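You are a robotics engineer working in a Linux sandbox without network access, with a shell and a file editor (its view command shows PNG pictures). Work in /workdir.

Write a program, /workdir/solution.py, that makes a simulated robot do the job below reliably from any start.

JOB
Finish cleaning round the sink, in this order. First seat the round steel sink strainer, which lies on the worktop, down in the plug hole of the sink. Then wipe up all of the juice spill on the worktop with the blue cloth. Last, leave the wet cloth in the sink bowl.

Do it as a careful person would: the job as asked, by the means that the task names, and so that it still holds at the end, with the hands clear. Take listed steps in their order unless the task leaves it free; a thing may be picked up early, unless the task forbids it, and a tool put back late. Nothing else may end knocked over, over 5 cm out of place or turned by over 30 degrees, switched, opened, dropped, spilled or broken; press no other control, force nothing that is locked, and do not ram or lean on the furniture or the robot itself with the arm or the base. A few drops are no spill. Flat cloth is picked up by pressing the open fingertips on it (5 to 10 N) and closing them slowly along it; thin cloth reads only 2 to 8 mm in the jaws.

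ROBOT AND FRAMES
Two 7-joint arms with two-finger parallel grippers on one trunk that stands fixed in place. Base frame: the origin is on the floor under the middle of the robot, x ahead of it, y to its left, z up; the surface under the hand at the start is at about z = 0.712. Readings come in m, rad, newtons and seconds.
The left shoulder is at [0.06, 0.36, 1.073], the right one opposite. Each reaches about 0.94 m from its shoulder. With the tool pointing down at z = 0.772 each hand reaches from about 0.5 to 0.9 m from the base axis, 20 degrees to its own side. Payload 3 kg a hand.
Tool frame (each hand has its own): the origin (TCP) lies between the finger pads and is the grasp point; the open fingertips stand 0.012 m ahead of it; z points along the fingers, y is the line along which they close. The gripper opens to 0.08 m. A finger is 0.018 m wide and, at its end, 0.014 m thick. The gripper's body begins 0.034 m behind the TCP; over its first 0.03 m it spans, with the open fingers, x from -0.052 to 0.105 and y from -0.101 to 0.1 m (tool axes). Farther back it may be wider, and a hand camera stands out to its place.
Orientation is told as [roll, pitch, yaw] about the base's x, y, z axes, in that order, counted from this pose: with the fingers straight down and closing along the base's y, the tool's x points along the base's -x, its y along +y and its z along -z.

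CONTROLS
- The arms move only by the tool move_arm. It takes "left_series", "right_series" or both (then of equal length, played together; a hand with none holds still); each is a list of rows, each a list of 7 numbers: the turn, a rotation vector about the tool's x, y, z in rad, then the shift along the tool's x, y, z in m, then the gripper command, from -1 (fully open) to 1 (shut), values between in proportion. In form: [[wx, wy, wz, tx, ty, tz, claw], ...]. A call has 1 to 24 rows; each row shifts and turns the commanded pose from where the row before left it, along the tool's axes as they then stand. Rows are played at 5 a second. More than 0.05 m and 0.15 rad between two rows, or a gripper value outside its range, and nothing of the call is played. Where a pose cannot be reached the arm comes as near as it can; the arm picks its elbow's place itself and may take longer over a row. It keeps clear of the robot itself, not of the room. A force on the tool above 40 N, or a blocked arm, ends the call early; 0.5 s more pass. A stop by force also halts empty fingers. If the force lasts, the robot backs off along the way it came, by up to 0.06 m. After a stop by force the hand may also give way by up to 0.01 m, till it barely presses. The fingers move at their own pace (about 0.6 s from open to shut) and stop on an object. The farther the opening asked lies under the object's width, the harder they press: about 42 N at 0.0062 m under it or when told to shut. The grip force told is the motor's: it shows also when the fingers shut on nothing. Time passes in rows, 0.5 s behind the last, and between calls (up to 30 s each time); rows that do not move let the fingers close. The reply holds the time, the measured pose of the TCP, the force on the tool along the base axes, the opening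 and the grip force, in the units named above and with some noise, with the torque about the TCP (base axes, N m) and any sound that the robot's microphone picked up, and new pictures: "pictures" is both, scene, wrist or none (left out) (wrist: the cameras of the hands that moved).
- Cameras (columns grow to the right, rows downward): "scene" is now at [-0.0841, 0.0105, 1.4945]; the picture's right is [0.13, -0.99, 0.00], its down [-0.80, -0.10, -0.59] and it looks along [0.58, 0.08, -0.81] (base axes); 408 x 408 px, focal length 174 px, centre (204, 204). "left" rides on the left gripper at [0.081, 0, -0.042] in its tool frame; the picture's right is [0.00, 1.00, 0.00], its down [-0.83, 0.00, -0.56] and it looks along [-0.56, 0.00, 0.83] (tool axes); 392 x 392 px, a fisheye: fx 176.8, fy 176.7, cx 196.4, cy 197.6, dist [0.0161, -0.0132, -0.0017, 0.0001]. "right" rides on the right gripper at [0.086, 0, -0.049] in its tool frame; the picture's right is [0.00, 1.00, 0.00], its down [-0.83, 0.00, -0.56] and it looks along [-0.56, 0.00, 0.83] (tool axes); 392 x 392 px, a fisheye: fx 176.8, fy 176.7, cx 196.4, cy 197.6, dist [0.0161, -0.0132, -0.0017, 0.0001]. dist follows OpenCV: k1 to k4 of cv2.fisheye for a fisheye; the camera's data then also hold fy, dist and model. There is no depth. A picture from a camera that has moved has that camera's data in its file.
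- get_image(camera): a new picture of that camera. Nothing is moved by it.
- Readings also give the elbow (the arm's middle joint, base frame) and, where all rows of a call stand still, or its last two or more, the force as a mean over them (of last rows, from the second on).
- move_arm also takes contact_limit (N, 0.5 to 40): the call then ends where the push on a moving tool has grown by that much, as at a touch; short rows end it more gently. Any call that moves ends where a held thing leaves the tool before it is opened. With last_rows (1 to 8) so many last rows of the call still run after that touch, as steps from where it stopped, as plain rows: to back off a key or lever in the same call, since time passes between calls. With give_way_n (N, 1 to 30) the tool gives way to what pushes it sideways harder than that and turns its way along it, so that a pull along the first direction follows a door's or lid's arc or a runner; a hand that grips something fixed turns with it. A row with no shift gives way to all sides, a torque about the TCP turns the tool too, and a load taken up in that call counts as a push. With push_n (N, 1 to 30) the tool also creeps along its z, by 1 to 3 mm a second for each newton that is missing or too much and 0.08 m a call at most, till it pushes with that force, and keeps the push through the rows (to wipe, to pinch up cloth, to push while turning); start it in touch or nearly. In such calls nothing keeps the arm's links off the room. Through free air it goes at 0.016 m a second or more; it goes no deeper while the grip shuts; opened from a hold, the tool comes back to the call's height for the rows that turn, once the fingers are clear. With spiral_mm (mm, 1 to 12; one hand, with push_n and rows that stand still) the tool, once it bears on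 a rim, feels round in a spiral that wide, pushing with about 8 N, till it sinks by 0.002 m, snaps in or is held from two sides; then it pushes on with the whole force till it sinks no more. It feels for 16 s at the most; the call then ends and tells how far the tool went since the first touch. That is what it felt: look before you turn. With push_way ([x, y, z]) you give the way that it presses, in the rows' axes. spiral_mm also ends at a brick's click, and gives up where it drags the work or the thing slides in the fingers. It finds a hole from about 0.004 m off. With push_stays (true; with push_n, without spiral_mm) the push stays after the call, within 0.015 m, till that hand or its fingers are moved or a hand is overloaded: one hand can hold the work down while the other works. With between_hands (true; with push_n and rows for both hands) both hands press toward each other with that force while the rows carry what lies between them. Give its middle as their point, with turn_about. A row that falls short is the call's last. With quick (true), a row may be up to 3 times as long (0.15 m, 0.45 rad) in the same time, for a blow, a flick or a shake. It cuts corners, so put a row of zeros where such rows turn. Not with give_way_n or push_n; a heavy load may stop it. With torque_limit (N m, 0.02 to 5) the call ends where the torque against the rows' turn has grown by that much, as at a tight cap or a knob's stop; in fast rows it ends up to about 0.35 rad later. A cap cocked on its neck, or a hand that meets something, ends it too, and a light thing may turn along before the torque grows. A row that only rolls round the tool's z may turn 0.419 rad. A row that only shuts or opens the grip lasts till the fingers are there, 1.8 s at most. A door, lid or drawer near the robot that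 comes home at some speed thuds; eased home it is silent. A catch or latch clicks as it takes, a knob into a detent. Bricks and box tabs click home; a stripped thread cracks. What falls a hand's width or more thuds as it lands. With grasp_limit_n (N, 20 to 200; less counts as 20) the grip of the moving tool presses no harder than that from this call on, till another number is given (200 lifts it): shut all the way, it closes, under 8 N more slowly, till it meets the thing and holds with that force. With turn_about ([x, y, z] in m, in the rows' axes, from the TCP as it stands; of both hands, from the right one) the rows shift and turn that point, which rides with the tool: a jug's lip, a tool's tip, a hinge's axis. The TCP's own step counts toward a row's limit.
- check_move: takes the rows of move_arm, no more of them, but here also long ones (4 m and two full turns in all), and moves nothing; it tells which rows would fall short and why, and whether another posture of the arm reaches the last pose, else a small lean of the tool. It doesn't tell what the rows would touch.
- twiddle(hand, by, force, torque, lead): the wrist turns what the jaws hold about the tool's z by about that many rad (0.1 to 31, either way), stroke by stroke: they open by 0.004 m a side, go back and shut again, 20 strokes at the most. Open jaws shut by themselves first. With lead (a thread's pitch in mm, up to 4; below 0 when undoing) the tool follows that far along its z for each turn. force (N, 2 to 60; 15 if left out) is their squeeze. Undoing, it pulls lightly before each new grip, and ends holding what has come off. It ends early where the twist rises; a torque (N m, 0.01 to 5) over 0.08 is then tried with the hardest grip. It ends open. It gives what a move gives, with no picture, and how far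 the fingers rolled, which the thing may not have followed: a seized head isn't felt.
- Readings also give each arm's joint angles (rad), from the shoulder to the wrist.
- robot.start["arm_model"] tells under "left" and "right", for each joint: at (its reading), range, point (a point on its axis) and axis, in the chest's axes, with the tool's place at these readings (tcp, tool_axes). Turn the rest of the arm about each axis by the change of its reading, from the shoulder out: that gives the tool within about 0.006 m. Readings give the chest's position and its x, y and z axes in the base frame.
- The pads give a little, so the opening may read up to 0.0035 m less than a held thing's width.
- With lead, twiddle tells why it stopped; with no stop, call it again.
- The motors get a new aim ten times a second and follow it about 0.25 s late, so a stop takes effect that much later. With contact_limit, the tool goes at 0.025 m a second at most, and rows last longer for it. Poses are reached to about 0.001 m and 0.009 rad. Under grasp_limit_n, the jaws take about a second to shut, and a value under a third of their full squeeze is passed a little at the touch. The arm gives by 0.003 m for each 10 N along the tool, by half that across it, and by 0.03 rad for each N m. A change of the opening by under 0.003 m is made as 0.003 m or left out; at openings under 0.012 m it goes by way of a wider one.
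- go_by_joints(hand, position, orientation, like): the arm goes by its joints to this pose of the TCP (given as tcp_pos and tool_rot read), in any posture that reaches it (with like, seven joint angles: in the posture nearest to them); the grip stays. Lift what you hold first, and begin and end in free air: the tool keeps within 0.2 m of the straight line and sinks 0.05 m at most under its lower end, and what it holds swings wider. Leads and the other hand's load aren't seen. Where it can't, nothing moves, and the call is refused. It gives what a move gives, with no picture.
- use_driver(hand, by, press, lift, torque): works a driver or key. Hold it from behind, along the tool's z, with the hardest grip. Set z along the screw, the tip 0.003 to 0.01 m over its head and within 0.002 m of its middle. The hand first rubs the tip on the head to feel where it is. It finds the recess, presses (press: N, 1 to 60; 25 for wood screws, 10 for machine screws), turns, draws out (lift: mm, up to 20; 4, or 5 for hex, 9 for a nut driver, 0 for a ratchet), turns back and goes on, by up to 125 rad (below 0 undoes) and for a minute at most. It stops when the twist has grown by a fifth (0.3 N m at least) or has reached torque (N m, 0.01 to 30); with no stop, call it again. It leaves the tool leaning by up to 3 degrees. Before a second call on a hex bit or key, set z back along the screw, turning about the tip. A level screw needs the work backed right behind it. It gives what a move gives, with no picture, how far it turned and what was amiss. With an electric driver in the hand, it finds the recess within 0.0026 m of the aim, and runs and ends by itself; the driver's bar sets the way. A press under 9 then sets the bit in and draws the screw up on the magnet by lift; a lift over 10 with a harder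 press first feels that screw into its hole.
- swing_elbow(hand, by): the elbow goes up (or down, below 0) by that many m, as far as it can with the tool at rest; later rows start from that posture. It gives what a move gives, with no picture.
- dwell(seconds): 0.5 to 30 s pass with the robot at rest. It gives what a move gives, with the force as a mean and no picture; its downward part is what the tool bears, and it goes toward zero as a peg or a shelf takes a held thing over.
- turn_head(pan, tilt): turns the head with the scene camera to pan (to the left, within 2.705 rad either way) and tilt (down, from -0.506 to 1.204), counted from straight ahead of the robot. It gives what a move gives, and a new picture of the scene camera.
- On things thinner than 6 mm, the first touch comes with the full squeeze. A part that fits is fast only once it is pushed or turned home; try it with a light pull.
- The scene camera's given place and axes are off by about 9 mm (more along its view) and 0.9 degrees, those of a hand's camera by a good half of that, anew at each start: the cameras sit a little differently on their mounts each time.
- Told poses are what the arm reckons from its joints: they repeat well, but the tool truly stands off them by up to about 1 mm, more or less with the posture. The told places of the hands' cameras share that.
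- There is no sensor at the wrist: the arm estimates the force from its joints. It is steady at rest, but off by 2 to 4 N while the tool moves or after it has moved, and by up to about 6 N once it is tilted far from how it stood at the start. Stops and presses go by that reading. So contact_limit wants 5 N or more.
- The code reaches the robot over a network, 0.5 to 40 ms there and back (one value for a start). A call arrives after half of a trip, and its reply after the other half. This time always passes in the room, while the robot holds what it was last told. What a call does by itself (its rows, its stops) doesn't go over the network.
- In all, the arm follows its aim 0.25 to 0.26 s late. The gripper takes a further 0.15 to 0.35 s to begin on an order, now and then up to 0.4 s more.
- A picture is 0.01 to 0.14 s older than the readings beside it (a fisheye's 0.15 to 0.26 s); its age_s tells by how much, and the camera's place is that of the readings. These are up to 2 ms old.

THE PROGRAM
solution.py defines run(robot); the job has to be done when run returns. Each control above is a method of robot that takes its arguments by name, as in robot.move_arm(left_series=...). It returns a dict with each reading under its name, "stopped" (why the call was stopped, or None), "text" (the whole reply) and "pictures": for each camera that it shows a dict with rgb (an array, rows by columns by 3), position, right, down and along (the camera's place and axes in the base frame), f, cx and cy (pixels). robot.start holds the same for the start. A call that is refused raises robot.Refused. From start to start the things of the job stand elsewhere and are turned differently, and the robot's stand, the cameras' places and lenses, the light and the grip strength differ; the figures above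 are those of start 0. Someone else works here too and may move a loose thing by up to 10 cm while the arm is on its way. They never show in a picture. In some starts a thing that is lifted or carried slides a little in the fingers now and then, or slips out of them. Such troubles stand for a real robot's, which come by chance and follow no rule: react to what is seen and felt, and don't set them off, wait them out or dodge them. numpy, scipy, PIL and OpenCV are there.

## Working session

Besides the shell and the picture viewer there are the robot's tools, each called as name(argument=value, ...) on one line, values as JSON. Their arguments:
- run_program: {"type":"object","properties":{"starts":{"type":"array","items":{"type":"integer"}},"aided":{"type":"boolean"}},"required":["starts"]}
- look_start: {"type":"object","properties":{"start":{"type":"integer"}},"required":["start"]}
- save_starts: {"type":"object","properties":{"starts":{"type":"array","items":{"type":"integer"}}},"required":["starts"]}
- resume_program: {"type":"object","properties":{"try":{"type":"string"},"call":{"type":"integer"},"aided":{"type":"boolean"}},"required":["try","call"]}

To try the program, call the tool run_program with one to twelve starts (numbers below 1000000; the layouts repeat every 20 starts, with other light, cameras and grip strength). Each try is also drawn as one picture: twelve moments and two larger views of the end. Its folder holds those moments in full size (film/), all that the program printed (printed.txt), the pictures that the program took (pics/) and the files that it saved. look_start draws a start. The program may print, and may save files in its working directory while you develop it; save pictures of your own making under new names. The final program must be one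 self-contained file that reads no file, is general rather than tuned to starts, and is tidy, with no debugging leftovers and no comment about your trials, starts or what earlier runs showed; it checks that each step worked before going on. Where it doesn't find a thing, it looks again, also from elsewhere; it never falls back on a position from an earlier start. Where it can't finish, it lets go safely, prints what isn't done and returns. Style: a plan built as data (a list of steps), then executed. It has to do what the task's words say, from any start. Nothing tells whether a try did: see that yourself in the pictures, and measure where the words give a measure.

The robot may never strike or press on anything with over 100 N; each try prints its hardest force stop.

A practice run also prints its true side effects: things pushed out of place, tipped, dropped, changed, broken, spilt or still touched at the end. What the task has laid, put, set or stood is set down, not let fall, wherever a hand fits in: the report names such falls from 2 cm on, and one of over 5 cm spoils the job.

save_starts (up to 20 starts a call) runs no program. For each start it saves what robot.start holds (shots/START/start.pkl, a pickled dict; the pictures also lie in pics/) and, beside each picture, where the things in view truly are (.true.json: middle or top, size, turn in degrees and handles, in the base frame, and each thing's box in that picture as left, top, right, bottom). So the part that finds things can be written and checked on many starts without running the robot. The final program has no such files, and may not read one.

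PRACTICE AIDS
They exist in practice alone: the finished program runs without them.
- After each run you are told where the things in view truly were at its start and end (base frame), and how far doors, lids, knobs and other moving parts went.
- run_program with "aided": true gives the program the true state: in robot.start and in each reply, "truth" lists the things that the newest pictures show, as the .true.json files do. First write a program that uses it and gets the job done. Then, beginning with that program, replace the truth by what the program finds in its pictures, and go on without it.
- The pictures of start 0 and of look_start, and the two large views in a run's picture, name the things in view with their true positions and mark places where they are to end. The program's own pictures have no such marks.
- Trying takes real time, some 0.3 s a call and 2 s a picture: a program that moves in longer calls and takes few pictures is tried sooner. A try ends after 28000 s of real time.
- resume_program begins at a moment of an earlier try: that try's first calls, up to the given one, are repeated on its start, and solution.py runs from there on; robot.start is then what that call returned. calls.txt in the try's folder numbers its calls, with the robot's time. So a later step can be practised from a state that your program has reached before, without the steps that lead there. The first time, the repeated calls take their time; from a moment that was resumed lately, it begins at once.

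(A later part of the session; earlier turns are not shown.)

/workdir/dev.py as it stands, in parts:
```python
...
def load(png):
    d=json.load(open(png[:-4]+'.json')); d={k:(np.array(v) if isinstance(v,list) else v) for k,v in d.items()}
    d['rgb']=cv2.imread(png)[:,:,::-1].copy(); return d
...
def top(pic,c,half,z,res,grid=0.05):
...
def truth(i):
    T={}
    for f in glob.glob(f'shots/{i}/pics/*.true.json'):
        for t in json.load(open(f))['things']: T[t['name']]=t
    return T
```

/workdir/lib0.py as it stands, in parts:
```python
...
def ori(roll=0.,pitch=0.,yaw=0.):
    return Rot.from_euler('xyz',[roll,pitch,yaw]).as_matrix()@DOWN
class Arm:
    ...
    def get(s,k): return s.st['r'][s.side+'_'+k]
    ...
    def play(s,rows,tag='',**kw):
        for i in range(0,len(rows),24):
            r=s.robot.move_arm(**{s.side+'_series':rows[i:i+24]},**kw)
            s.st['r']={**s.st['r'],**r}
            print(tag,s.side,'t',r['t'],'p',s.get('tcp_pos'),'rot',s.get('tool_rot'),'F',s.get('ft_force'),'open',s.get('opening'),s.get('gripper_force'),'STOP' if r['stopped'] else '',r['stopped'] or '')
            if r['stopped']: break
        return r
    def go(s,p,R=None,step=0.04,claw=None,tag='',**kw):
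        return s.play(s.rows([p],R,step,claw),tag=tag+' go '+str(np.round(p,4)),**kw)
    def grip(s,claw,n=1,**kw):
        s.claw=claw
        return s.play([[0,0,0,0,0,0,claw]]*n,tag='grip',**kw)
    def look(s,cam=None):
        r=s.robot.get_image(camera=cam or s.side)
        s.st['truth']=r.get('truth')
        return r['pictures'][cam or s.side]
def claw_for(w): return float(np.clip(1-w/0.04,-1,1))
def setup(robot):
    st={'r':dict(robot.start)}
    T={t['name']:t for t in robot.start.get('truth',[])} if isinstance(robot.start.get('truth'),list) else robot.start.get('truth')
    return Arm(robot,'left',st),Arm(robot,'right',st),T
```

View /workdir/v/a.png

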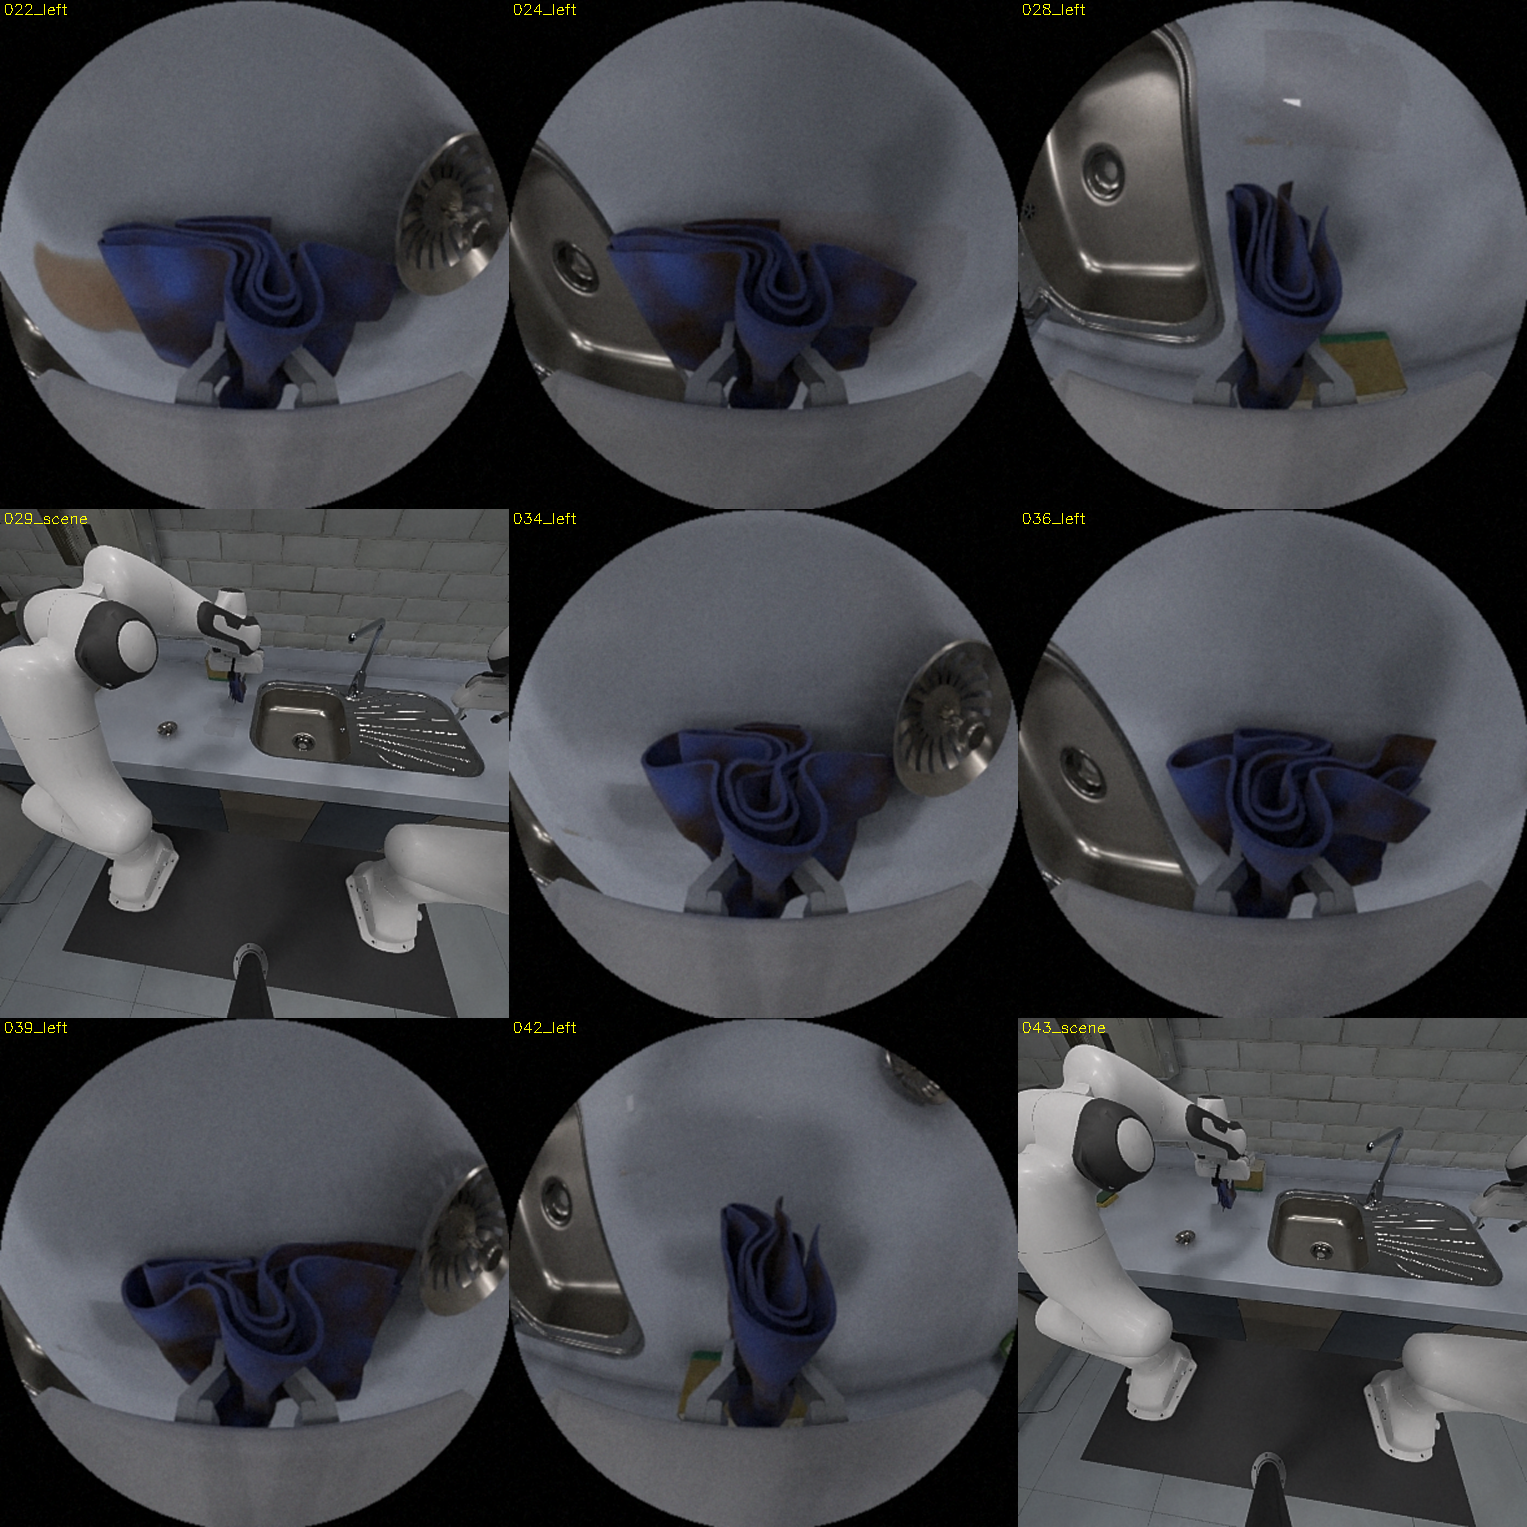

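```bash
cd /workdir; cat >> dev.py <<'EOF'
def resid(pic,c,half=0.16,res=0.0008):
    im=top(pic,c,half,0.85,res,0).astype(np.float32)
    g=cv2.GaussianBlur(im,(0,0),2.5)+1
    ch=np.log(g[...,2]/g[...,0]); ch-=np.median(ch)
    a=np.clip(128+ch*1000,0,255).astype(np.uint8)
    b=top(pic,c,half,0.85,res,0.05).astype(np.float32); m=np.median(b); b=np.clip((b-m)*3+128,0,255).astype(np.uint8)
    return np.vstack([b,cv2.cvtColor(a,cv2.COLOR_GRAY2BGR)])
EOF
python3 -c "
from dev import *
cv2.imwrite('v/a.png',np.hstack([resid(load(f),(0.57,0.23)) for f in ['runs/005_start0/pics/028_left.png','runs/006_start0/pics/028_left.png','runs/006_start0/pics/042_left.png']]))
"
```

```text
(no output)
```

View /workdir/v/a.png

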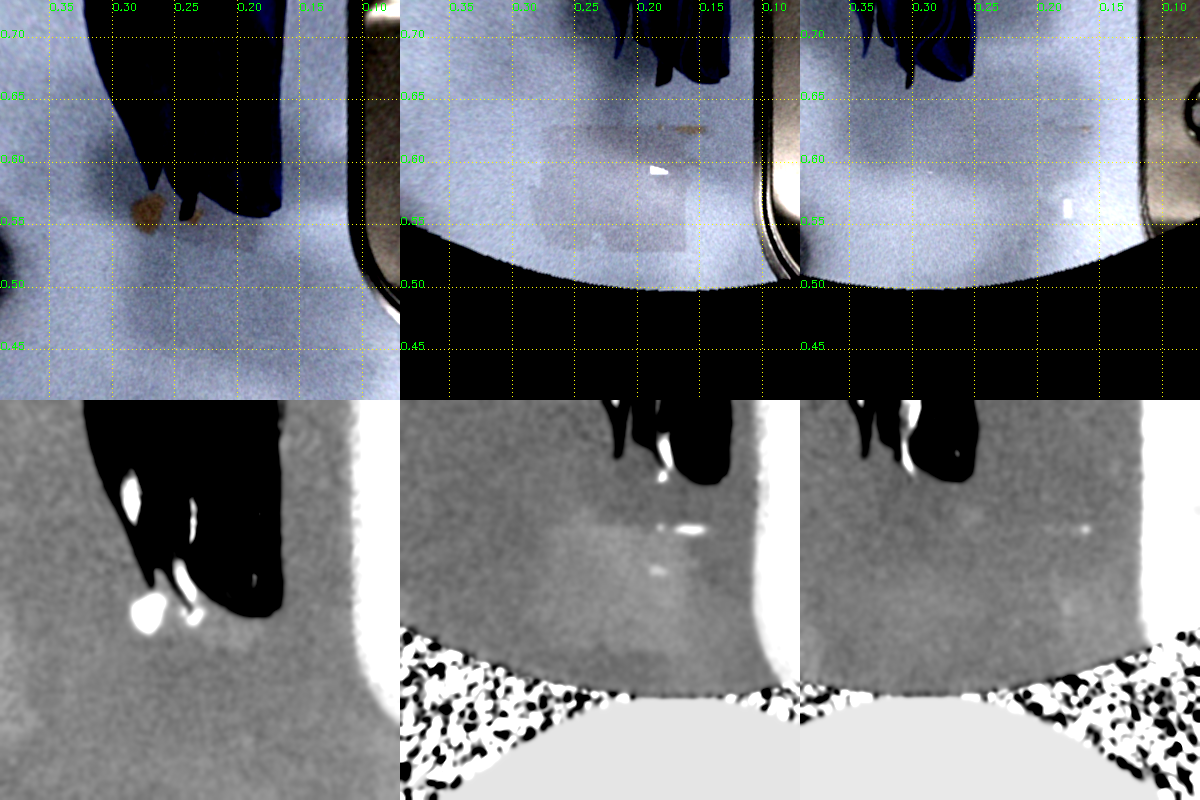

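```bash
cd /workdir; cat > vis.py <<'EOF'
import cv2
import numpy as np

def project(pic, points):
    d = np.asarray(points, float) - pic["position"]
    x, y, z = d @ pic["right"], d @ pic["down"], d @ pic["along"]
    if pic.get("model") == "fisheye":
        r = np.hypot(x, y) + 1e-12
        angle = np.arctan2(r, z)
        scale = angle * np.polyval([*pic["dist"][::-1], 1.0], angle ** 2) / r
        scale = np.where(angle < 1.3, scale, 1e4)
    else:
        scale = 1 / np.maximum(z, 1e-4)
    return pic["cx"] + pic["f"] * x * scale, pic["cy"] + pic.get("fy", pic["f"]) * y * scale

def sample(pic, points):
    u, v = project(pic, points)
    h, w = pic["rgb"].shape[:2]
    seen = (u > 1) & (u < w - 2) & (v > 1) & (v < h - 2)
    if pic.get("model") == "fisheye":
        seen &= np.hypot(u - w / 2, v - h / 2) < 0.48 * w
        seen &= v < pic["cy"] + 0.23 * pic["f"]
    rgb = cv2.remap(pic["rgb"].astype(np.float32), u.astype(np.float32), v.astype(np.float32), cv2.INTER_LINEAR)
    return rgb, seen

class TopView:
    def __init__(self, pic, centre, half, z, cell):
        steps = np.arange(-round(half / cell), round(half / cell) + 1) * cell
        x, y = np.meshgrid(centre[0] + steps, centre[1] + steps, indexing="ij")
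        self.cell = cell
        self.xy = np.stack([x, y], -1)
        self.rgb, self.seen = sample(pic, np.stack([x, y, np.full_like(x, z)], -1))
    def ring(self, inner, outer):
        n = int(np.ceil(outer / self.cell))
        a = np.arange(-n, n + 1) * self.cell
        z = a[:, None] + 1j * a[None, :]
        k = ((abs(z) >= inner) & (abs(z) <= outer)).astype(np.float32)
        return k / k.sum(), np.angle(z)
    def mean(self, values, inner, outer):
        return cv2.filter2D(values.astype(np.float32), -1, self.ring(inner, outer)[0], borderType=cv2.BORDER_CONSTANT)
    def roundness(self, inner, outer, soft):
        grey = cv2.GaussianBlur(np.log(self.rgb.mean(2) + 8), (0, 0), 0.8)
        gx, gy = np.gradient(grey)
        g = (gx + 1j * gy) ** 2 / (gx ** 2 + gy ** 2 + soft ** 2) * self.seen
        k, angle = self.ring(inner, outer)
        return sum(cv2.filter2D(part.astype(np.float32), -1, (k * w).astype(np.float32), borderType=cv2.BORDER_CONSTANT)
                   for part, w in ((g.real, np.cos(2 * angle)), (g.imag, np.sin(2 * angle))))
    def peaks(self, score, count, apart):
        score = score.copy(); out = []
        for _ in range(count):
            i = np.unravel_index(np.argmax(score), score.shape)
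            out.append((float(score[i]), self.xy[i]))
            score[np.linalg.norm(self.xy - self.xy[i], axis=-1) < apart] = -np.inf
        return out
EOF
cat > t1.py <<'EOF'
from vis import *
import dev
for i in range(20):
    T=dev.truth(i); s=f'{i:2d} '
    for cam in ['right','scene']:
        p=dev.load(f'shots/{i}/pics/000_{cam}.png')
        v=TopView(p,(0.65,-0.15),0.35,0.709,0.002)
        sc=v.roundness(0.040,0.060,0.02)
        pk=v.peaks(sc,2,0.06)
        s+='| %s %.2f %.2f e %s '%(cam,pk[0][0],pk[1][0],np.round((pk[0][1]-T['plug hole']['top'][:2])*1000))
    for cam in ['left','scene']:
        p=dev.load(f'shots/{i}/pics/000_{cam}.png')
        v=TopView(p,(0.55,0.35),0.45,0.868,0.002)
        sc=v.roundness(0.031,0.039,0.03)
        pk=v.peaks(sc,2,0.06)
        s+='| %s %.2f %.2f e %s '%(cam,pk[0][0],pk[1][0],np.round((pk[0][1]-T['sink strainer']['centre'][:2])*1000))
    print(s)
EOF
python3 t1.py
```

```text
 0 | right 0.72 0.31 e [-4. -2.] | scene 0.48 0.27 e [-8. 18.] | left 0.72 0.68 e [ 5. -1.] | scene 0.50 0.45 e [-5. 25.] 
 1 | right 0.67 0.28 e [-10.   6.] | scene 0.48 0.28 e [-8. 10.] | left 0.64 0.44 e [ -83. -365.] | scene 0.56 0.45 e [-5.  7.] 
 2 | right 0.68 0.36 e [-4.  0.] | scene 0.50 0.27 e [8. 0.] | left 0.68 0.47 e [ -54. -341.] | scene 0.52 0.38 e [8. 9.] 
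 3 | right 0.69 0.32 e [-8.  0.] | scene 0.55 0.24 e [ 4. 14.] | left 0.68 0.46 e [ 108. -610.] | scene 0.55 0.46 e [10. 16.] 
 4 | right 0.68 0.31 e [2. 0.] | scene 0.49 0.25 e [ 10. -20.] | left 0.71 0.46 e [   8. -425.] | scene 0.53 0.42 e [ 10. -15.] 
 5 | right 0.67 0.40 e [-16.   4.] | scene 0.52 0.23 e [12.  0.] | left 0.72 0.52 e [ 115. -354.] | scene 0.58 0.34 e [13.  2.] 
 6 | right 0.65 0.36 e [-12.   0.] | scene 0.48 0.28 e [ 6. 18.] | left 0.60 0.43 e [-4.  2.] | scene 0.47 0.40 e [10. 20.] 
 7 | right 0.66 0.37 e [-8. -4.] | scene 0.52 0.28 e [18.  6.] | left 0.78 0.49 e [  90. -368.] | scene 0.52 0.31 e [30. 22.] 
 8 | right 0.68 0.31 e [-14. -10.] | scene 0.50 0.27 e [-8.  2.] | left 0.74 0.47 e [ 121. -478.] | scene 0.48 0.36 e [11. 12.] 
 9 | right 0.60 0.32 e [-4.  2.] | scene 0.53 0.26 e [22. 18.] | left 0.76 0.52 e [ 184. -319.] | scene 0.48 0.41 e [18. 13.] 
10 | right 0.64 0.30 e [-6. -2.] | scene 0.50 0.27 e [16. 16.] | left 0.65 0.63 e [ 175. -270.] | scene 0.53 0.40 e [17. 16.] 
11 | right 0.66 0.35 e [-4.  0.] | scene 0.47 0.23 e [ 0. -2.] | left 0.61 0.49 e [  85. -537.] | scene 0.52 0.39 e [ 3. -3.] 
12 | right 0.65 0.30 e [-10.  -2.] | scene 0.49 0.35 e [-2.  6.] | left 0.71 0.52 e [ 173. -362.] | scene 0.51 0.41 e [-1. 12.] 
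13 | right 0.65 0.38 e [-4. -6.] | scene 0.48 0.33 e [28.  0.] | left 0.76 0.44 e [ 232. -514.] | scene 0.50 0.43 e [20. 14.] 
14 | right 0.68 0.33 e [-12.  -4.] | scene 0.54 0.25 e [-16.  12.] | left 0.68 0.53 e [ -13. -308.] | scene 0.52 0.36 e [-11.   8.] 
15 | right 0.63 0.29 e [-4.  4.] | scene 0.47 0.35 e [32. 10.] | left 0.56 0.47 e [-8.  1.] | scene 0.58 0.42 e [30. 19.] 
16 | right 0.68 0.36 e [-2.  4.] | scene 0.42 0.24 e [6. 8.] | left 0.70 0.50 e [ -13. -507.] | scene 0.47 0.37 e [ 9. 17.] 
17 | right 0.74 0.46 e [2. 0.] | scene 0.52 0.26 e [ 4. 18.] | left 0.64 0.55 e [  58. -430.] | scene 0.59 0.38 e [ 4. 18.] 
18 | right 0.62 0.34 e [0. 4.] | scene 0.44 0.27 e [ 4. -8.] | left 0.66 0.52 e [ 139. -144.] | scene 0.51 0.39 e [17.  4.] 
19 | right 0.71 0.33 e [-2.  8.] | scene 0.53 0.25 e [10.  4.] | left 0.67 0.61 e [ 103. -283.] | scene 0.55 0.38 e [11.  1.] 
```

```bash
cd /workdir; cat > e5.py <<'EOF'
DATA=[]
def snap(A,tag,name='sink strainer',cam=None):
    A.robot.dwell(seconds=0.5)
    p=A.look(cam); T={t['name']:t for t in A.st['truth']}
    DATA.append(dict(tag=tag,pic=p,T=T,p=A.p,R=A.R,side=A.side))
    t=T.get(name)
    if t: print('   TRUTH',tag,t.get('centre'),t.get('tilt'),t.get('foot_top_z'))
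    return np.array(t.get('centre',t.get('top'))) if t else None
def pick(A,S,y0):
    for k in range(3):
        A.go([S[0],S[1],0.93],ori(0,0,y0+(0.7 if A.side=='right' else -0.7)),claw=claw_for(0.028))
        S2=snap(A,'hover1')
        if np.linalg.norm(S2[:2]-S[:2])>0.002: print('MOVED'); S=S2; continue
        A.go([S[0],S[1],0.93],ori(0,0,y0-(0.7 if A.side=='right' else -0.7))); S2=snap(A,'hover2')
        if np.linalg.norm(S2[:2]-S[:2])>0.002: print('MOVED'); S=S2; continue
        A.go([S[0],S[1],0.905],ori(0,0,y0)); S2=snap(A,'hover3')
        if np.linalg.norm(S2[:2]-S[:2])>0.002: print('MOVED'); S=S2; continue
        break
    A.go([S[0],S[1],0.882],ori(0,0,y0),step=0.005,contact_limit=6)
    A.grip(1.0,1)
    A.go([S[0],S[1],0.90],ori(0,0,y0),step=0.01); snap(A,'held')
def run(robot):
    try: body(robot)
    finally: pickle.dump(DATA,open('data.pkl','wb'))
def body(robot):
    L,R,T=setup(robot)
    rng=np.random.default_rng(int(L.p[0]*1e4))
    S=np.array(T['sink strainer']['centre']); H=np.array(T['plug hole']['top'])
    L.go([0.50,0.36,1.10],ori(0,0.2,0)); snap(L,'survey')
    R.go([0.55,-0.2,1.05],ori(0,0.0,0)); snap(R,'survey')
    R.go([H[0],H[1],0.95],ori(0,0,0))
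    R.go([H[0],H[1],0.84],ori(0,0,-0.6)); snap(R,'hole1')
    R.go([H[0],H[1],0.84],ori(0,0,0.8)); snap(R,'hole2')
    R.go([H[0],H[1],0.95],ori(0,0,0))
    R.go([0.45,-0.4,1.05],ori())
    pick(L,S,0.0)
    P=[H[0]-0.2,H[1]+0.36]
    r=L.go([P[0],P[1],0.90],ori(),step=0.03); snap(L,'carried')
    L.go([P[0],P[1],0.87],ori(),step=0.004,contact_limit=6)
    L.grip(claw_for(0.022),1)
    L.go([P[0],P[1],0.93],ori()); S=snap(L,'put')
    L.go([0.42,0.65,1.1],ori())
    if S[1]>0.3: return
    R.go([S[0],S[1],1.0],ori(0,0,0.5),claw=claw_for(0.028))
    pick(R,S,0.5)
    R.go([S[0],S[1],0.915],step=0.03)
    R.go([H[0],H[1],0.915],ori(),step=0.03); snap(R,'over')
    a=rng.uniform(0,6.28); d=rng.choice([0.002,0.004,0.006,0.009]); o=d*np.array([np.cos(a),np.sin(a)]); print('OFFSET',d,o)
    R.go([H[0]+o[0],H[1]+o[1],0.75],ori(),step=0.03); snap(R,'low')
    R.go([H[0]+o[0],H[1]+o[1],0.70],ori(),step=0.004,contact_limit=6,tag='SEAT'); snap(R,'in')
    R.grip(claw_for(0.022),1)
    R.go([H[0],H[1],0.77],ori(),step=0.02); snap(R,'seated1')
    R.go([H[0],H[1],0.84],ori()); snap(R,'seated2')
    R.go([H[0],H[1],0.95],ori()); snap(R,'seated3')
    R.go([0.45,-0.5,1.05],ori())
    print('end')
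EOF
cat lib0.py e5.py | sed "s/r\['stopped'\] or '')/(r['stopped'] or '')[:90],file=LOG)/; s/^DOWN=/LOG=open('log.txt','w',buffering=1)\nDOWN=/; s/print('   TRUTH',\(.*\))$/print('   TRUTH',\1,file=LOG)/" > solution.py
```

```text
(no output)
```

run_program(starts=[1,2,3,4,5,6,8,9,13,15,16,18], aided=true)

```text
start 1: the program ran to its end; ended at 86 s after 77 calls; force stops 0; side effects: none; picture: runs/007_start1/film.png
truly, at the start (base frame, m): sink strainer middle [0.645, 0.323, 0.865], turned 83.0 degrees; plug hole top [0.658, -0.2, 0.682], turned -90.0 degrees; blue cloth middle [0.394, -0.053, 0.856], its own corners [[0.345, 0.06, 0.851], [0.347, 0.042, 0.86], [0.361, 0.057, 0.857], [0.359, 0.052, 0.855]], 27% lying open; sink bowl top [0.675, -0.167, 0.712], turned -90.0 degrees; tap spout middle [0.829, -0.368, 1.123], turned to 0.0 degrees (shut 0.0, open 100.0); tap lever middle [0.82, -0.401, 0.944], turned to -0.0 degrees (shut 0.0, open 24.0)
truly, at the end (base frame, m): sink strainer middle [0.662, -0.201, 0.697], turned 60.0 degrees; plug hole top [0.658, -0.2, 0.682], turned -90.0 degrees; blue cloth middle [0.394, -0.053, 0.856], its own corners [[0.345, 0.06, 0.851], [0.347, 0.042, 0.86], [0.361, 0.057, 0.857], [0.359, 0.052, 0.855]], 27% lying open; sink bowl top [0.675, -0.167, 0.712], turned -90.0 degrees; tap lever middle [0.82, -0.401, 0.944], turned to -0.0 degrees (shut 0.0, open 24.0); tap spout middle [0.829, -0.368, 1.123], turned to 0.0 degrees (shut 0.0, open 100.0); sponge middle [0.705, 0.845, 0.866]
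truly, parts that move: tap spout turns from 0 (shut) to 100 (open) degrees: 0 at the start, 0 to 0 on the way, 0 at the end; tap lever turns from 0 (shut) to 24 (open) degrees: -0 at the start, -0 to -0 on the way, -0 at the end
MOVED
OFFSET 0.006 [ 0.0056763  -0.00194412]
end

start 2: the program ran to its end; ended at 85 s after 77 calls; force stops 0; side effects: none; picture: runs/007_start2/film.png
truly, at the start (base frame, m): sink strainer middle [0.648, 0.333, 0.865], turned -109.0 degrees; plug hole top [0.658, -0.15, 0.682], turned -90.0 degrees; blue cloth middle [0.394, -0.003, 0.856], its own corners [[0.345, 0.11, 0.851], [0.347, 0.092, 0.86], [0.361, 0.107, 0.857], [0.359, 0.102, 0.855]], 27% lying open; sink bowl top [0.675, -0.117, 0.712], turned -90.0 degrees; tap spout middle [0.829, -0.318, 1.123], turned to 0.0 degrees (shut 0.0, open 100.0); tap lever middle [0.82, -0.351, 0.944], turned to -0.0 degrees (shut 0.0, open 24.0)
truly, at the end (base frame, m): sink strainer middle [0.66, -0.154, 0.697], turned -143.0 degrees; plug hole top [0.658, -0.15, 0.682], turned -90.0 degrees; blue cloth middle [0.394, -0.003, 0.856], its own corners [[0.345, 0.11, 0.851], [0.347, 0.092, 0.86], [0.361, 0.107, 0.857], [0.359, 0.102, 0.855]], 27% lying open; sink bowl top [0.675, -0.117, 0.712], turned -90.0 degrees; tap lever middle [0.82, -0.351, 0.944], turned to -0.0 degrees (shut 0.0, open 24.0); tap spout middle [0.829, -0.318, 1.123], turned to 0.0 degrees (shut 0.0, open 100.0); sponge middle [0.705, 0.895, 0.866]
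truly, parts that move: tap spout turns from 0 (shut) to 100 (open) degrees: 0 at the start, 0 to 0 on the way, 0 at the end; tap lever turns from 0 (shut) to 24 (open) degrees: -0 at the start, -0 to -0 on the way, -0 at the end
MOVED
OFFSET 0.006 [ 0.00317385 -0.00509182]
end

start 3: the program ran to its end; ended at 82 s after 74 calls; force stops 0; side effects: none; picture: runs/007_start3/film.png
truly, at the start (base frame, m): sink strainer middle [0.464, 0.576, 0.865], turned 86.0 degrees; plug hole top [0.658, -0.2, 0.682], turned -90.0 degrees; blue cloth middle [0.394, -0.053, 0.856], its own corners [[0.345, 0.06, 0.851], [0.347, 0.042, 0.86], [0.361, 0.057, 0.857], [0.359, 0.052, 0.855]], 27% lying open; sink bowl top [0.675, -0.167, 0.712], turned -90.0 degrees; tap spout middle [0.829, -0.368, 1.123], turned to 0.0 degrees (shut 0.0, open 100.0); tap lever middle [0.82, -0.401, 0.944], turned to -0.0 degrees (shut 0.0, open 24.0)
truly, at the end (base frame, m): sink strainer middle [0.654, -0.202, 0.697], turned 58.0 degrees; plug hole top [0.658, -0.2, 0.682], turned -90.0 degrees; blue cloth middle [0.394, -0.053, 0.856], its own corners [[0.345, 0.06, 0.851], [0.347, 0.042, 0.86], [0.361, 0.057, 0.857], [0.359, 0.052, 0.855]], 27% lying open; sink bowl top [0.675, -0.167, 0.712], turned -90.0 degrees; tap lever middle [0.82, -0.401, 0.944], turned to -0.0 degrees (shut 0.0, open 24.0); tap spout middle [0.829, -0.368, 1.123], turned to 0.0 degrees (shut 0.0, open 100.0); sponge middle [0.705, 0.845, 0.866]
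truly, parts that move: tap spout turns from 0 (shut) to 100 (open) degrees: 0 at the start, 0 to 0 on the way, 0 at the end; tap lever turns from 0 (shut) to 24 (open) degrees: -0 at the start, -0 to -0 on the way, -0 at the end
OFFSET 0.009 [-0.00749691 -0.00497959]
end

start 4: the program ran to its end; ended at 46 s after 39 calls; force stops 0; side effects: none; picture: runs/007_start4/film.png
truly, at the start (base frame, m): sink strainer middle [0.552, 0.369, 0.865], turned -153.0 degrees; plug hole top [0.658, -0.2, 0.682], turned -90.0 degrees; blue cloth middle [0.394, -0.053, 0.856], its own corners [[0.345, 0.06, 0.851], [0.347, 0.042, 0.86], [0.361, 0.057, 0.857], [0.359, 0.052, 0.855]], 27% lying open; sink bowl top [0.675, -0.167, 0.712], turned -90.0 degrees; tap spout middle [0.829, -0.368, 1.123], turned to 0.0 degrees (shut 0.0, open 100.0); tap lever middle [0.82, -0.401, 0.944], turned to -0.0 degrees (shut 0.0, open 24.0)
truly, at the end (base frame, m): sink strainer middle [0.538, 0.335, 0.865], turned -147.0 degrees; plug hole top [0.658, -0.2, 0.682], turned -90.0 degrees; blue cloth middle [0.394, -0.053, 0.856], its own corners [[0.345, 0.06, 0.851], [0.347, 0.042, 0.86], [0.361, 0.057, 0.857], [0.359, 0.052, 0.855]], 27% lying open; sink bowl top [0.675, -0.167, 0.712], turned -90.0 degrees; tap lever middle [0.82, -0.401, 0.944], turned to -0.0 degrees (shut 0.0, open 24.0); tap spout middle [0.829, -0.368, 1.123], turned to 0.0 degrees (shut 0.0, open 100.0); sponge middle [0.705, 0.845, 0.866]
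truly, parts that move: tap spout turns from 0 (shut) to 100 (open) degrees: 0 at the start, 0 to 0 on the way, 0 at the end; tap lever turns from 0 (shut) to 24 (open) degrees: -0 at the start, -0 to -0 on the way, -0 at the end

start 5: the program ran to its end; ended at 82 s after 77 calls; force stops 0; side effects: none; picture: runs/007_start5/film.png
truly, at the start (base frame, m): sink strainer middle [0.485, 0.324, 0.865], turned -124.0 degrees; plug hole top [0.658, -0.2, 0.682], turned -90.0 degrees; blue cloth middle [0.394, -0.053, 0.856], its own corners [[0.345, 0.06, 0.851], [0.347, 0.042, 0.86], [0.361, 0.057, 0.857], [0.359, 0.052, 0.855]], 27% lying open; sink bowl top [0.675, -0.167, 0.712], turned -90.0 degrees; tap spout middle [0.829, -0.368, 1.123], turned to 0.0 degrees (shut 0.0, open 100.0); tap lever middle [0.82, -0.401, 0.944], turned to -0.0 degrees (shut 0.0, open 24.0); tissue middle [0.942, 0.221, 0.955], its own corners [[0.916, 0.289, 0.929], [0.945, 0.183, 0.927], [0.934, 0.166, 1.025], [0.955, 0.286, 0.972]], 24% lying open; tissue box lid middle [0.942, 0.218, 0.954], turned -91.0 degrees; tissue box middle [0.942, 0.218, 0.903], turned -91.0 degrees
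truly, at the end (base frame, m): sink strainer middle [0.661, -0.199, 0.697], turned -152.0 degrees; plug hole top [0.658, -0.2, 0.682], turned -90.0 degrees; blue cloth middle [0.394, -0.053, 0.856], its own corners [[0.345, 0.06, 0.851], [0.347, 0.042, 0.86], [0.361, 0.057, 0.857], [0.359, 0.052, 0.855]], 27% lying open; sink bowl top [0.675, -0.167, 0.712], turned -90.0 degrees; tap lever middle [0.82, -0.401, 0.944], turned to -0.0 degrees (shut 0.0, open 24.0); tap spout middle [0.829, -0.368, 1.123], turned to 0.0 degrees (shut 0.0, open 100.0); sponge middle [0.705, 0.845, 0.866]
truly, parts that move: tap spout turns from 0 (shut) to 100 (open) degrees: 0 at the start, 0 to 0 on the way, 0 at the end; tap lever turns from 0 (shut) to 24 (open) degrees: -0 at the start, -0 to -0 on the way, -0 at the end
MOVED
OFFSET 0.004 [0.00388502 0.00095215]
end

start 6: the program ran to its end; ended at 80 s after 74 calls; force stops 0; side effects: none; picture: runs/007_start6/film.png
truly, at the start (base frame, m): sink strainer middle [0.378, 0.178, 0.865], turned 116.0 degrees; plug hole top [0.608, -0.25, 0.682], turned -90.0 degrees; blue cloth middle [0.344, -0.103, 0.856], its own corners [[0.295, 0.01, 0.851], [0.297, -0.008, 0.86], [0.311, 0.007, 0.857], [0.309, 0.002, 0.855]], 27% lying open; sink bowl top [0.626, -0.217, 0.712], turned -90.0 degrees; tap spout middle [0.779, -0.418, 1.123], turned to 0.0 degrees (shut 0.0, open 100.0); tap lever middle [0.77, -0.451, 0.944], turned to -0.0 degrees (shut 0.0, open 24.0); tissue middle [0.892, 0.171, 0.955], its own corners [[0.866, 0.239, 0.929], [0.895, 0.133, 0.927], [0.884, 0.116, 1.025], [0.905, 0.236, 0.972]], 24% lying open; tissue box lid middle [0.892, 0.168, 0.954], turned -90.0 degrees
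truly, at the end (base frame, m): sink strainer middle [0.604, -0.247, 0.697], turned 87.0 degrees; plug hole top [0.608, -0.25, 0.682], turned -90.0 degrees; blue cloth middle [0.344, -0.103, 0.856], its own corners [[0.295, 0.01, 0.851], [0.297, -0.008, 0.86], [0.311, 0.007, 0.857], [0.309, 0.002, 0.855]], 27% lying open; sink bowl top [0.626, -0.217, 0.712], turned -90.0 degrees; tap lever middle [0.77, -0.451, 0.944], turned to -0.0 degrees (shut 0.0, open 24.0); tap spout middle [0.779, -0.418, 1.123], turned to 0.0 degrees (shut 0.0, open 100.0); sponge middle [0.655, 0.795, 0.866]; sink plug middle [0.61, 0.93, 0.873], turned -90.0 degrees
truly, parts that move: tap spout turns from 0 (shut) to 100 (open) degrees: 0 at the start, 0 to 0 on the way, 0 at the end; tap lever turns from 0 (shut) to 24 (open) degrees: -0 at the start, -0 to -0 on the way, -0 at the end
OFFSET 0.006 [-0.00525966  0.00288721]
end

start 8: the program ran to its end; ended at 82 s after 74 calls; force stops 0; side effects: none; picture: runs/007_start8/film.png
truly, at the start (base frame, m): sink strainer middle [0.463, 0.462, 0.865], turned -16.0 degrees; plug hole top [0.658, -0.2, 0.682], turned -90.0 degrees; blue cloth middle [0.394, -0.053, 0.856], its own corners [[0.345, 0.06, 0.851], [0.347, 0.042, 0.86], [0.361, 0.057, 0.857], [0.359, 0.052, 0.855]], 27% lying open; sink bowl top [0.675, -0.167, 0.712], turned -90.0 degrees; tap spout middle [0.829, -0.368, 1.123], turned to 0.0 degrees (shut 0.0, open 100.0); tissue middle [0.942, 0.221, 0.955], its own corners [[0.916, 0.289, 0.929], [0.945, 0.183, 0.927], [0.934, 0.166, 1.025], [0.955, 0.286, 0.972]], 24% lying open; tissue box lid middle [0.942, 0.218, 0.954], turned -91.0 degrees; tissue box middle [0.942, 0.218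, 0.903], turned -91.0 degrees; tap lever middle [0.82, -0.401, 0.944], turned to -0.0 degrees (shut 0.0, open 24.0)
truly, at the end (base frame, m): sink strainer middle [0.655, -0.196, 0.697], turned -44.0 degrees; plug hole top [0.658, -0.2, 0.682], turned -90.0 degrees; blue cloth middle [0.394, -0.053, 0.856], its own corners [[0.345, 0.06, 0.851], [0.347, 0.042, 0.86], [0.361, 0.057, 0.857], [0.359, 0.052, 0.855]], 27% lying open; sink bowl top [0.675, -0.167, 0.712], turned -90.0 degrees; tap lever middle [0.82, -0.401, 0.944], turned to -0.0 degrees (shut 0.0, open 24.0); tap spout middle [0.829, -0.368, 1.123], turned to 0.0 degrees (shut 0.0, open 100.0); sponge middle [0.705, 0.845, 0.866]
truly, parts that move: tap spout turns from 0 (shut) to 100 (open) degrees: 0 at the start, 0 to 0 on the way, 0 at the end; tap lever turns from 0 (shut) to 24 (open) degrees: -0 at the start, -0 to -0 on the way, -0 at the end
OFFSET 0.009 [-0.00565386  0.00700242]
end

start 9: the program ran to its end; ended at 80 s after 74 calls; force stops 0; side effects: none; picture: runs/007_start9/film.png
truly, at the start (base frame, m): sink strainer middle [0.354, 0.307, 0.865], turned 174.0 degrees; plug hole top [0.608, -0.15, 0.682], turned -90.0 degrees; blue cloth middle [0.344, -0.003, 0.856], its own corners [[0.295, 0.11, 0.851], [0.297, 0.092, 0.86], [0.311, 0.107, 0.857], [0.309, 0.102, 0.855]], 27% lying open; sink bowl top [0.625, -0.117, 0.712], turned -90.0 degrees; tap spout middle [0.779, -0.318, 1.123], turned to 0.0 degrees (shut 0.0, open 100.0); tap lever middle [0.77, -0.351, 0.944], turned to -0.0 degrees (shut 0.0, open 24.0); tissue box lid middle [0.892, 0.268, 0.954], turned -91.0 degrees; tissue middle [0.892, 0.271, 0.955], its own corners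 [[0.866, 0.339, 0.929], [0.895, 0.233, 0.927], [0.884, 0.216, 1.025], [0.905, 0.336, 0.972]], 24% lying open; tissue box middle [0.892, 0.268, 0.903], turned -91.0 degrees
truly, at the end (base frame, m): sink strainer middle [0.605, -0.151, 0.697], turned 145.0 degrees; plug hole top [0.608, -0.15, 0.682], turned -90.0 degrees; blue cloth middle [0.344, -0.003, 0.856], its own corners [[0.295, 0.11, 0.851], [0.297, 0.092, 0.86], [0.311, 0.107, 0.857], [0.309, 0.102, 0.855]], 27% lying open; sink bowl top [0.625, -0.117, 0.712], turned -90.0 degrees; tap lever middle [0.77, -0.351, 0.944], turned to -0.0 degrees (shut 0.0, open 24.0); tap spout middle [0.779, -0.318, 1.123], turned to 0.0 degrees (shut 0.0, open 100.0); sponge middle [0.655, 0.895, 0.866]
truly, parts that move: tap spout turns from 0 (shut) to 100 (open) degrees: 0 at the start, 0 to 0 on the way, 0 at the end; tap lever turns from 0 (shut) to 24 (open) degrees: -0 at the start, -0 to -0 on the way, -0 at the end
OFFSET 0.004 [-0.00375174 -0.00138725]
end

start 13: the program ran to its end; ended at 81 s after 74 calls; force stops 0; side effects: none; picture: runs/007_start13/film.png
truly, at the start (base frame, m): sink strainer middle [0.32, 0.46, 0.865], turned -94.0 degrees; plug hole top [0.608, -0.25, 0.682], turned -90.0 degrees; blue cloth middle [0.344, -0.103, 0.856], its own corners [[0.295, 0.01, 0.851], [0.297, -0.008, 0.86], [0.311, 0.007, 0.857], [0.309, 0.002, 0.855]], 27% lying open; sink bowl top [0.626, -0.217, 0.712], turned -90.0 degrees; tissue middle [0.892, 0.171, 0.955], its own corners [[0.866, 0.239, 0.929], [0.895, 0.133, 0.927], [0.884, 0.116, 1.025], [0.905, 0.236, 0.972]], 24% lying open; tissue box lid middle [0.892, 0.168, 0.954], turned -90.0 degrees; tissue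 box middle [0.892, 0.168, 0.903], turned -90.0 degrees; tap spout middle [0.779, -0.418, 1.123], turned to 0.0 degrees (shut 0.0, open 100.0); tap lever middle [0.77, -0.451, 0.944], turned to -0.0 degrees (shut 0.0, open 24.0)
truly, at the end (base frame, m): sink strainer middle [0.609, -0.251, 0.697], turned -127.0 degrees; plug hole top [0.608, -0.25, 0.682], turned -90.0 degrees; blue cloth middle [0.344, -0.103, 0.856], its own corners [[0.295, 0.01, 0.851], [0.297, -0.008, 0.86], [0.311, 0.007, 0.857], [0.309, 0.002, 0.855]], 27% lying open; sink bowl top [0.626, -0.217, 0.712], turned -90.0 degrees; tap lever middle [0.77, -0.451, 0.944], turned to -0.0 degrees (shut 0.0, open 24.0); tap spout middle [0.779, -0.418, 1.123], turned to 0.0 degrees (shut 0.0, open 100.0); sponge middle [0.655, 0.795, 0.866]; sink plug middle [0.61, 0.93, 0.873], turned -90.0 degrees
truly, parts that move: tap spout turns from 0 (shut) to 100 (open) degrees: 0 at the start, 0 to 0 on the way, 0 at the end; tap lever turns from 0 (shut) to 24 (open) degrees: -0 at the start, -0 to -0 on the way, -0 at the end
OFFSET 0.002 [ 0.00106803 -0.00169095]
end

start 15: the program ran to its end; ended at 81 s after 74 calls; force stops 0; side effects: none; picture: runs/007_start15/film.png
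truly, at the start (base frame, m): sink strainer middle [0.442, 0.309, 0.865], turned 78.0 degrees; plug hole top [0.608, -0.25, 0.682], turned -90.0 degrees; blue cloth middle [0.344, -0.103, 0.856], its own corners [[0.295, 0.01, 0.851], [0.297, -0.008, 0.86], [0.311, 0.007, 0.857], [0.309, 0.002, 0.855]], 27% lying open; sink bowl top [0.626, -0.217, 0.712], turned -90.0 degrees; tap spout middle [0.779, -0.418, 1.123], turned to 0.0 degrees (shut 0.0, open 100.0); tap lever middle [0.77, -0.451, 0.944], turned to -0.0 degrees (shut 0.0, open 24.0); tissue middle [0.892, 0.171, 0.955], its own corners [[0.866, 0.239, 0.929], [0.895, 0.133, 0.927], [0.884, 0.116, 1.025], [0.905, 0.236, 0.972]], 24% lying open; tissue box lid middle [0.892, 0.168, 0.954], turned -90.0 degrees; tissue box middle [0.892, 0.168, 0.903], turned -90.0 degrees
truly, at the end (base frame, m): sink strainer middle [0.427, 0.081, 0.865], turned 67.0 degrees; plug hole top [0.608, -0.25, 0.682], turned -90.0 degrees; blue cloth middle [0.344, -0.103, 0.856], its own corners [[0.295, 0.01, 0.851], [0.297, -0.008, 0.86], [0.311, 0.007, 0.857], [0.309, 0.002, 0.855]], 27% lying open; sink bowl top [0.626, -0.217, 0.712], turned -90.0 degrees; tap lever middle [0.77, -0.451, 0.944], turned to -0.0 degrees (shut 0.0, open 24.0); tap spout middle [0.779, -0.418, 1.123], turned to 0.0 degrees (shut 0.0, open 100.0); sponge middle [0.655, 0.795, 0.866]; sink plug middle [0.61, 0.93, 0.873], turned -90.0 degrees
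truly, parts that move: tap spout turns from 0 (shut) to 100 (open) degrees: 0 at the start, 0 to 0 on the way, 0 at the end; tap lever turns from 0 (shut) to 24 (open) degrees: -0 at the start, -0 to -0 on the way, -0 at the end
OFFSET 0.006 [0.0058869  0.00115951]
end

start 16: the program ran to its end; ended at 81 s after 74 calls; force stops 0; side effects: none; picture: runs/007_start16/film.png
truly, at the start (base frame, m): sink strainer middle [0.591, 0.481, 0.865], turned 99.0 degrees; plug hole top [0.658, -0.2, 0.682], turned -90.0 degrees; blue cloth middle [0.394, -0.053, 0.856], its own corners [[0.345, 0.06, 0.851], [0.347, 0.042, 0.86], [0.361, 0.057, 0.857], [0.359, 0.052, 0.855]], 27% lying open; sink bowl top [0.675, -0.167, 0.712], turned -90.0 degrees; tap spout middle [0.829, -0.368, 1.123], turned to 0.0 degrees (shut 0.0, open 100.0); tissue middle [0.942, 0.221, 0.955], its own corners [[0.916, 0.289, 0.929], [0.945, 0.183, 0.927], [0.934, 0.166, 1.025], [0.955, 0.286, 0.972]], 24% lying open; tissue box lid middle [0.942, 0.218, 0.954], turned -91.0 degrees; tap lever middle [0.82, -0.401, 0.944], turned to -0.0 degrees (shut 0.0, open 24.0); tissue box middle [0.942, 0.218, 0.903], turned -91.0 degrees
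truly, at the end (base frame, m): sink strainer middle [0.658, -0.196, 0.697], turned 72.0 degrees; plug hole top [0.658, -0.2, 0.682], turned -90.0 degrees; blue cloth middle [0.394, -0.053, 0.856], its own corners [[0.345, 0.06, 0.851], [0.347, 0.042, 0.86], [0.361, 0.057, 0.857], [0.359, 0.052, 0.855]], 27% lying open; sink bowl top [0.675, -0.167, 0.712], turned -90.0 degrees; tap lever middle [0.82, -0.401, 0.944], turned to -0.0 degrees (shut 0.0, open 24.0); tap spout middle [0.829, -0.368, 1.123], turned to 0.0 degrees (shut 0.0, open 100.0); sponge middle [0.705, 0.845, 0.866]
truly, parts that move: tap spout turns from 0 (shut) to 100 (open) degrees: 0 at the start, 0 to 0 on the way, 0 at the end; tap lever turns from 0 (shut) to 24 (open) degrees: -0 at the start, -0 to -0 on the way, -0 at the end
OFFSET 0.009 [-0.00140288  0.00888999]
end

start 18: the program ran to its end; ended at 85 s after 74 calls; force stops 0; side effects: none; picture: runs/007_start18/film.png
truly, at the start (base frame, m): sink strainer middle [0.459, 0.17, 0.865], turned 36.0 degrees; plug hole top [0.708, -0.15, 0.682], turned -90.0 degrees; blue cloth middle [0.444, -0.003, 0.856], its own corners [[0.395, 0.11, 0.851], [0.397, 0.092, 0.86], [0.411, 0.107, 0.857], [0.409, 0.102, 0.855]], 27% lying open; sink bowl top [0.725, -0.117, 0.712], turned -90.0 degrees; tap spout middle [0.879, -0.318, 1.123], turned to 0.0 degrees (shut 0.0, open 100.0); tap lever middle [0.87, -0.351, 0.944], turned to -0.0 degrees (shut 0.0, open 24.0)
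truly, at the end (base frame, m): sink strainer middle [0.712, -0.151, 0.697], turned 3.0 degrees; plug hole top [0.708, -0.15, 0.682], turned -90.0 degrees; blue cloth middle [0.444, -0.003, 0.856], its own corners [[0.395, 0.11, 0.851], [0.397, 0.092, 0.86], [0.411, 0.107, 0.857], [0.409, 0.102, 0.855]], 27% lying open; sink bowl top [0.725, -0.117, 0.712], turned -90.0 degrees
truly, parts that move: tap spout turns from 0 (shut) to 100 (open) degrees: 0 at the start, 0 to 0 on the way, 0 at the end; tap lever turns from 0 (shut) to 24 (open) degrees: -0 at the start, -0 to -0 on the way, -0 at the end
OFFSET 0.006 [ 0.00551759 -0.00235717]
end
```

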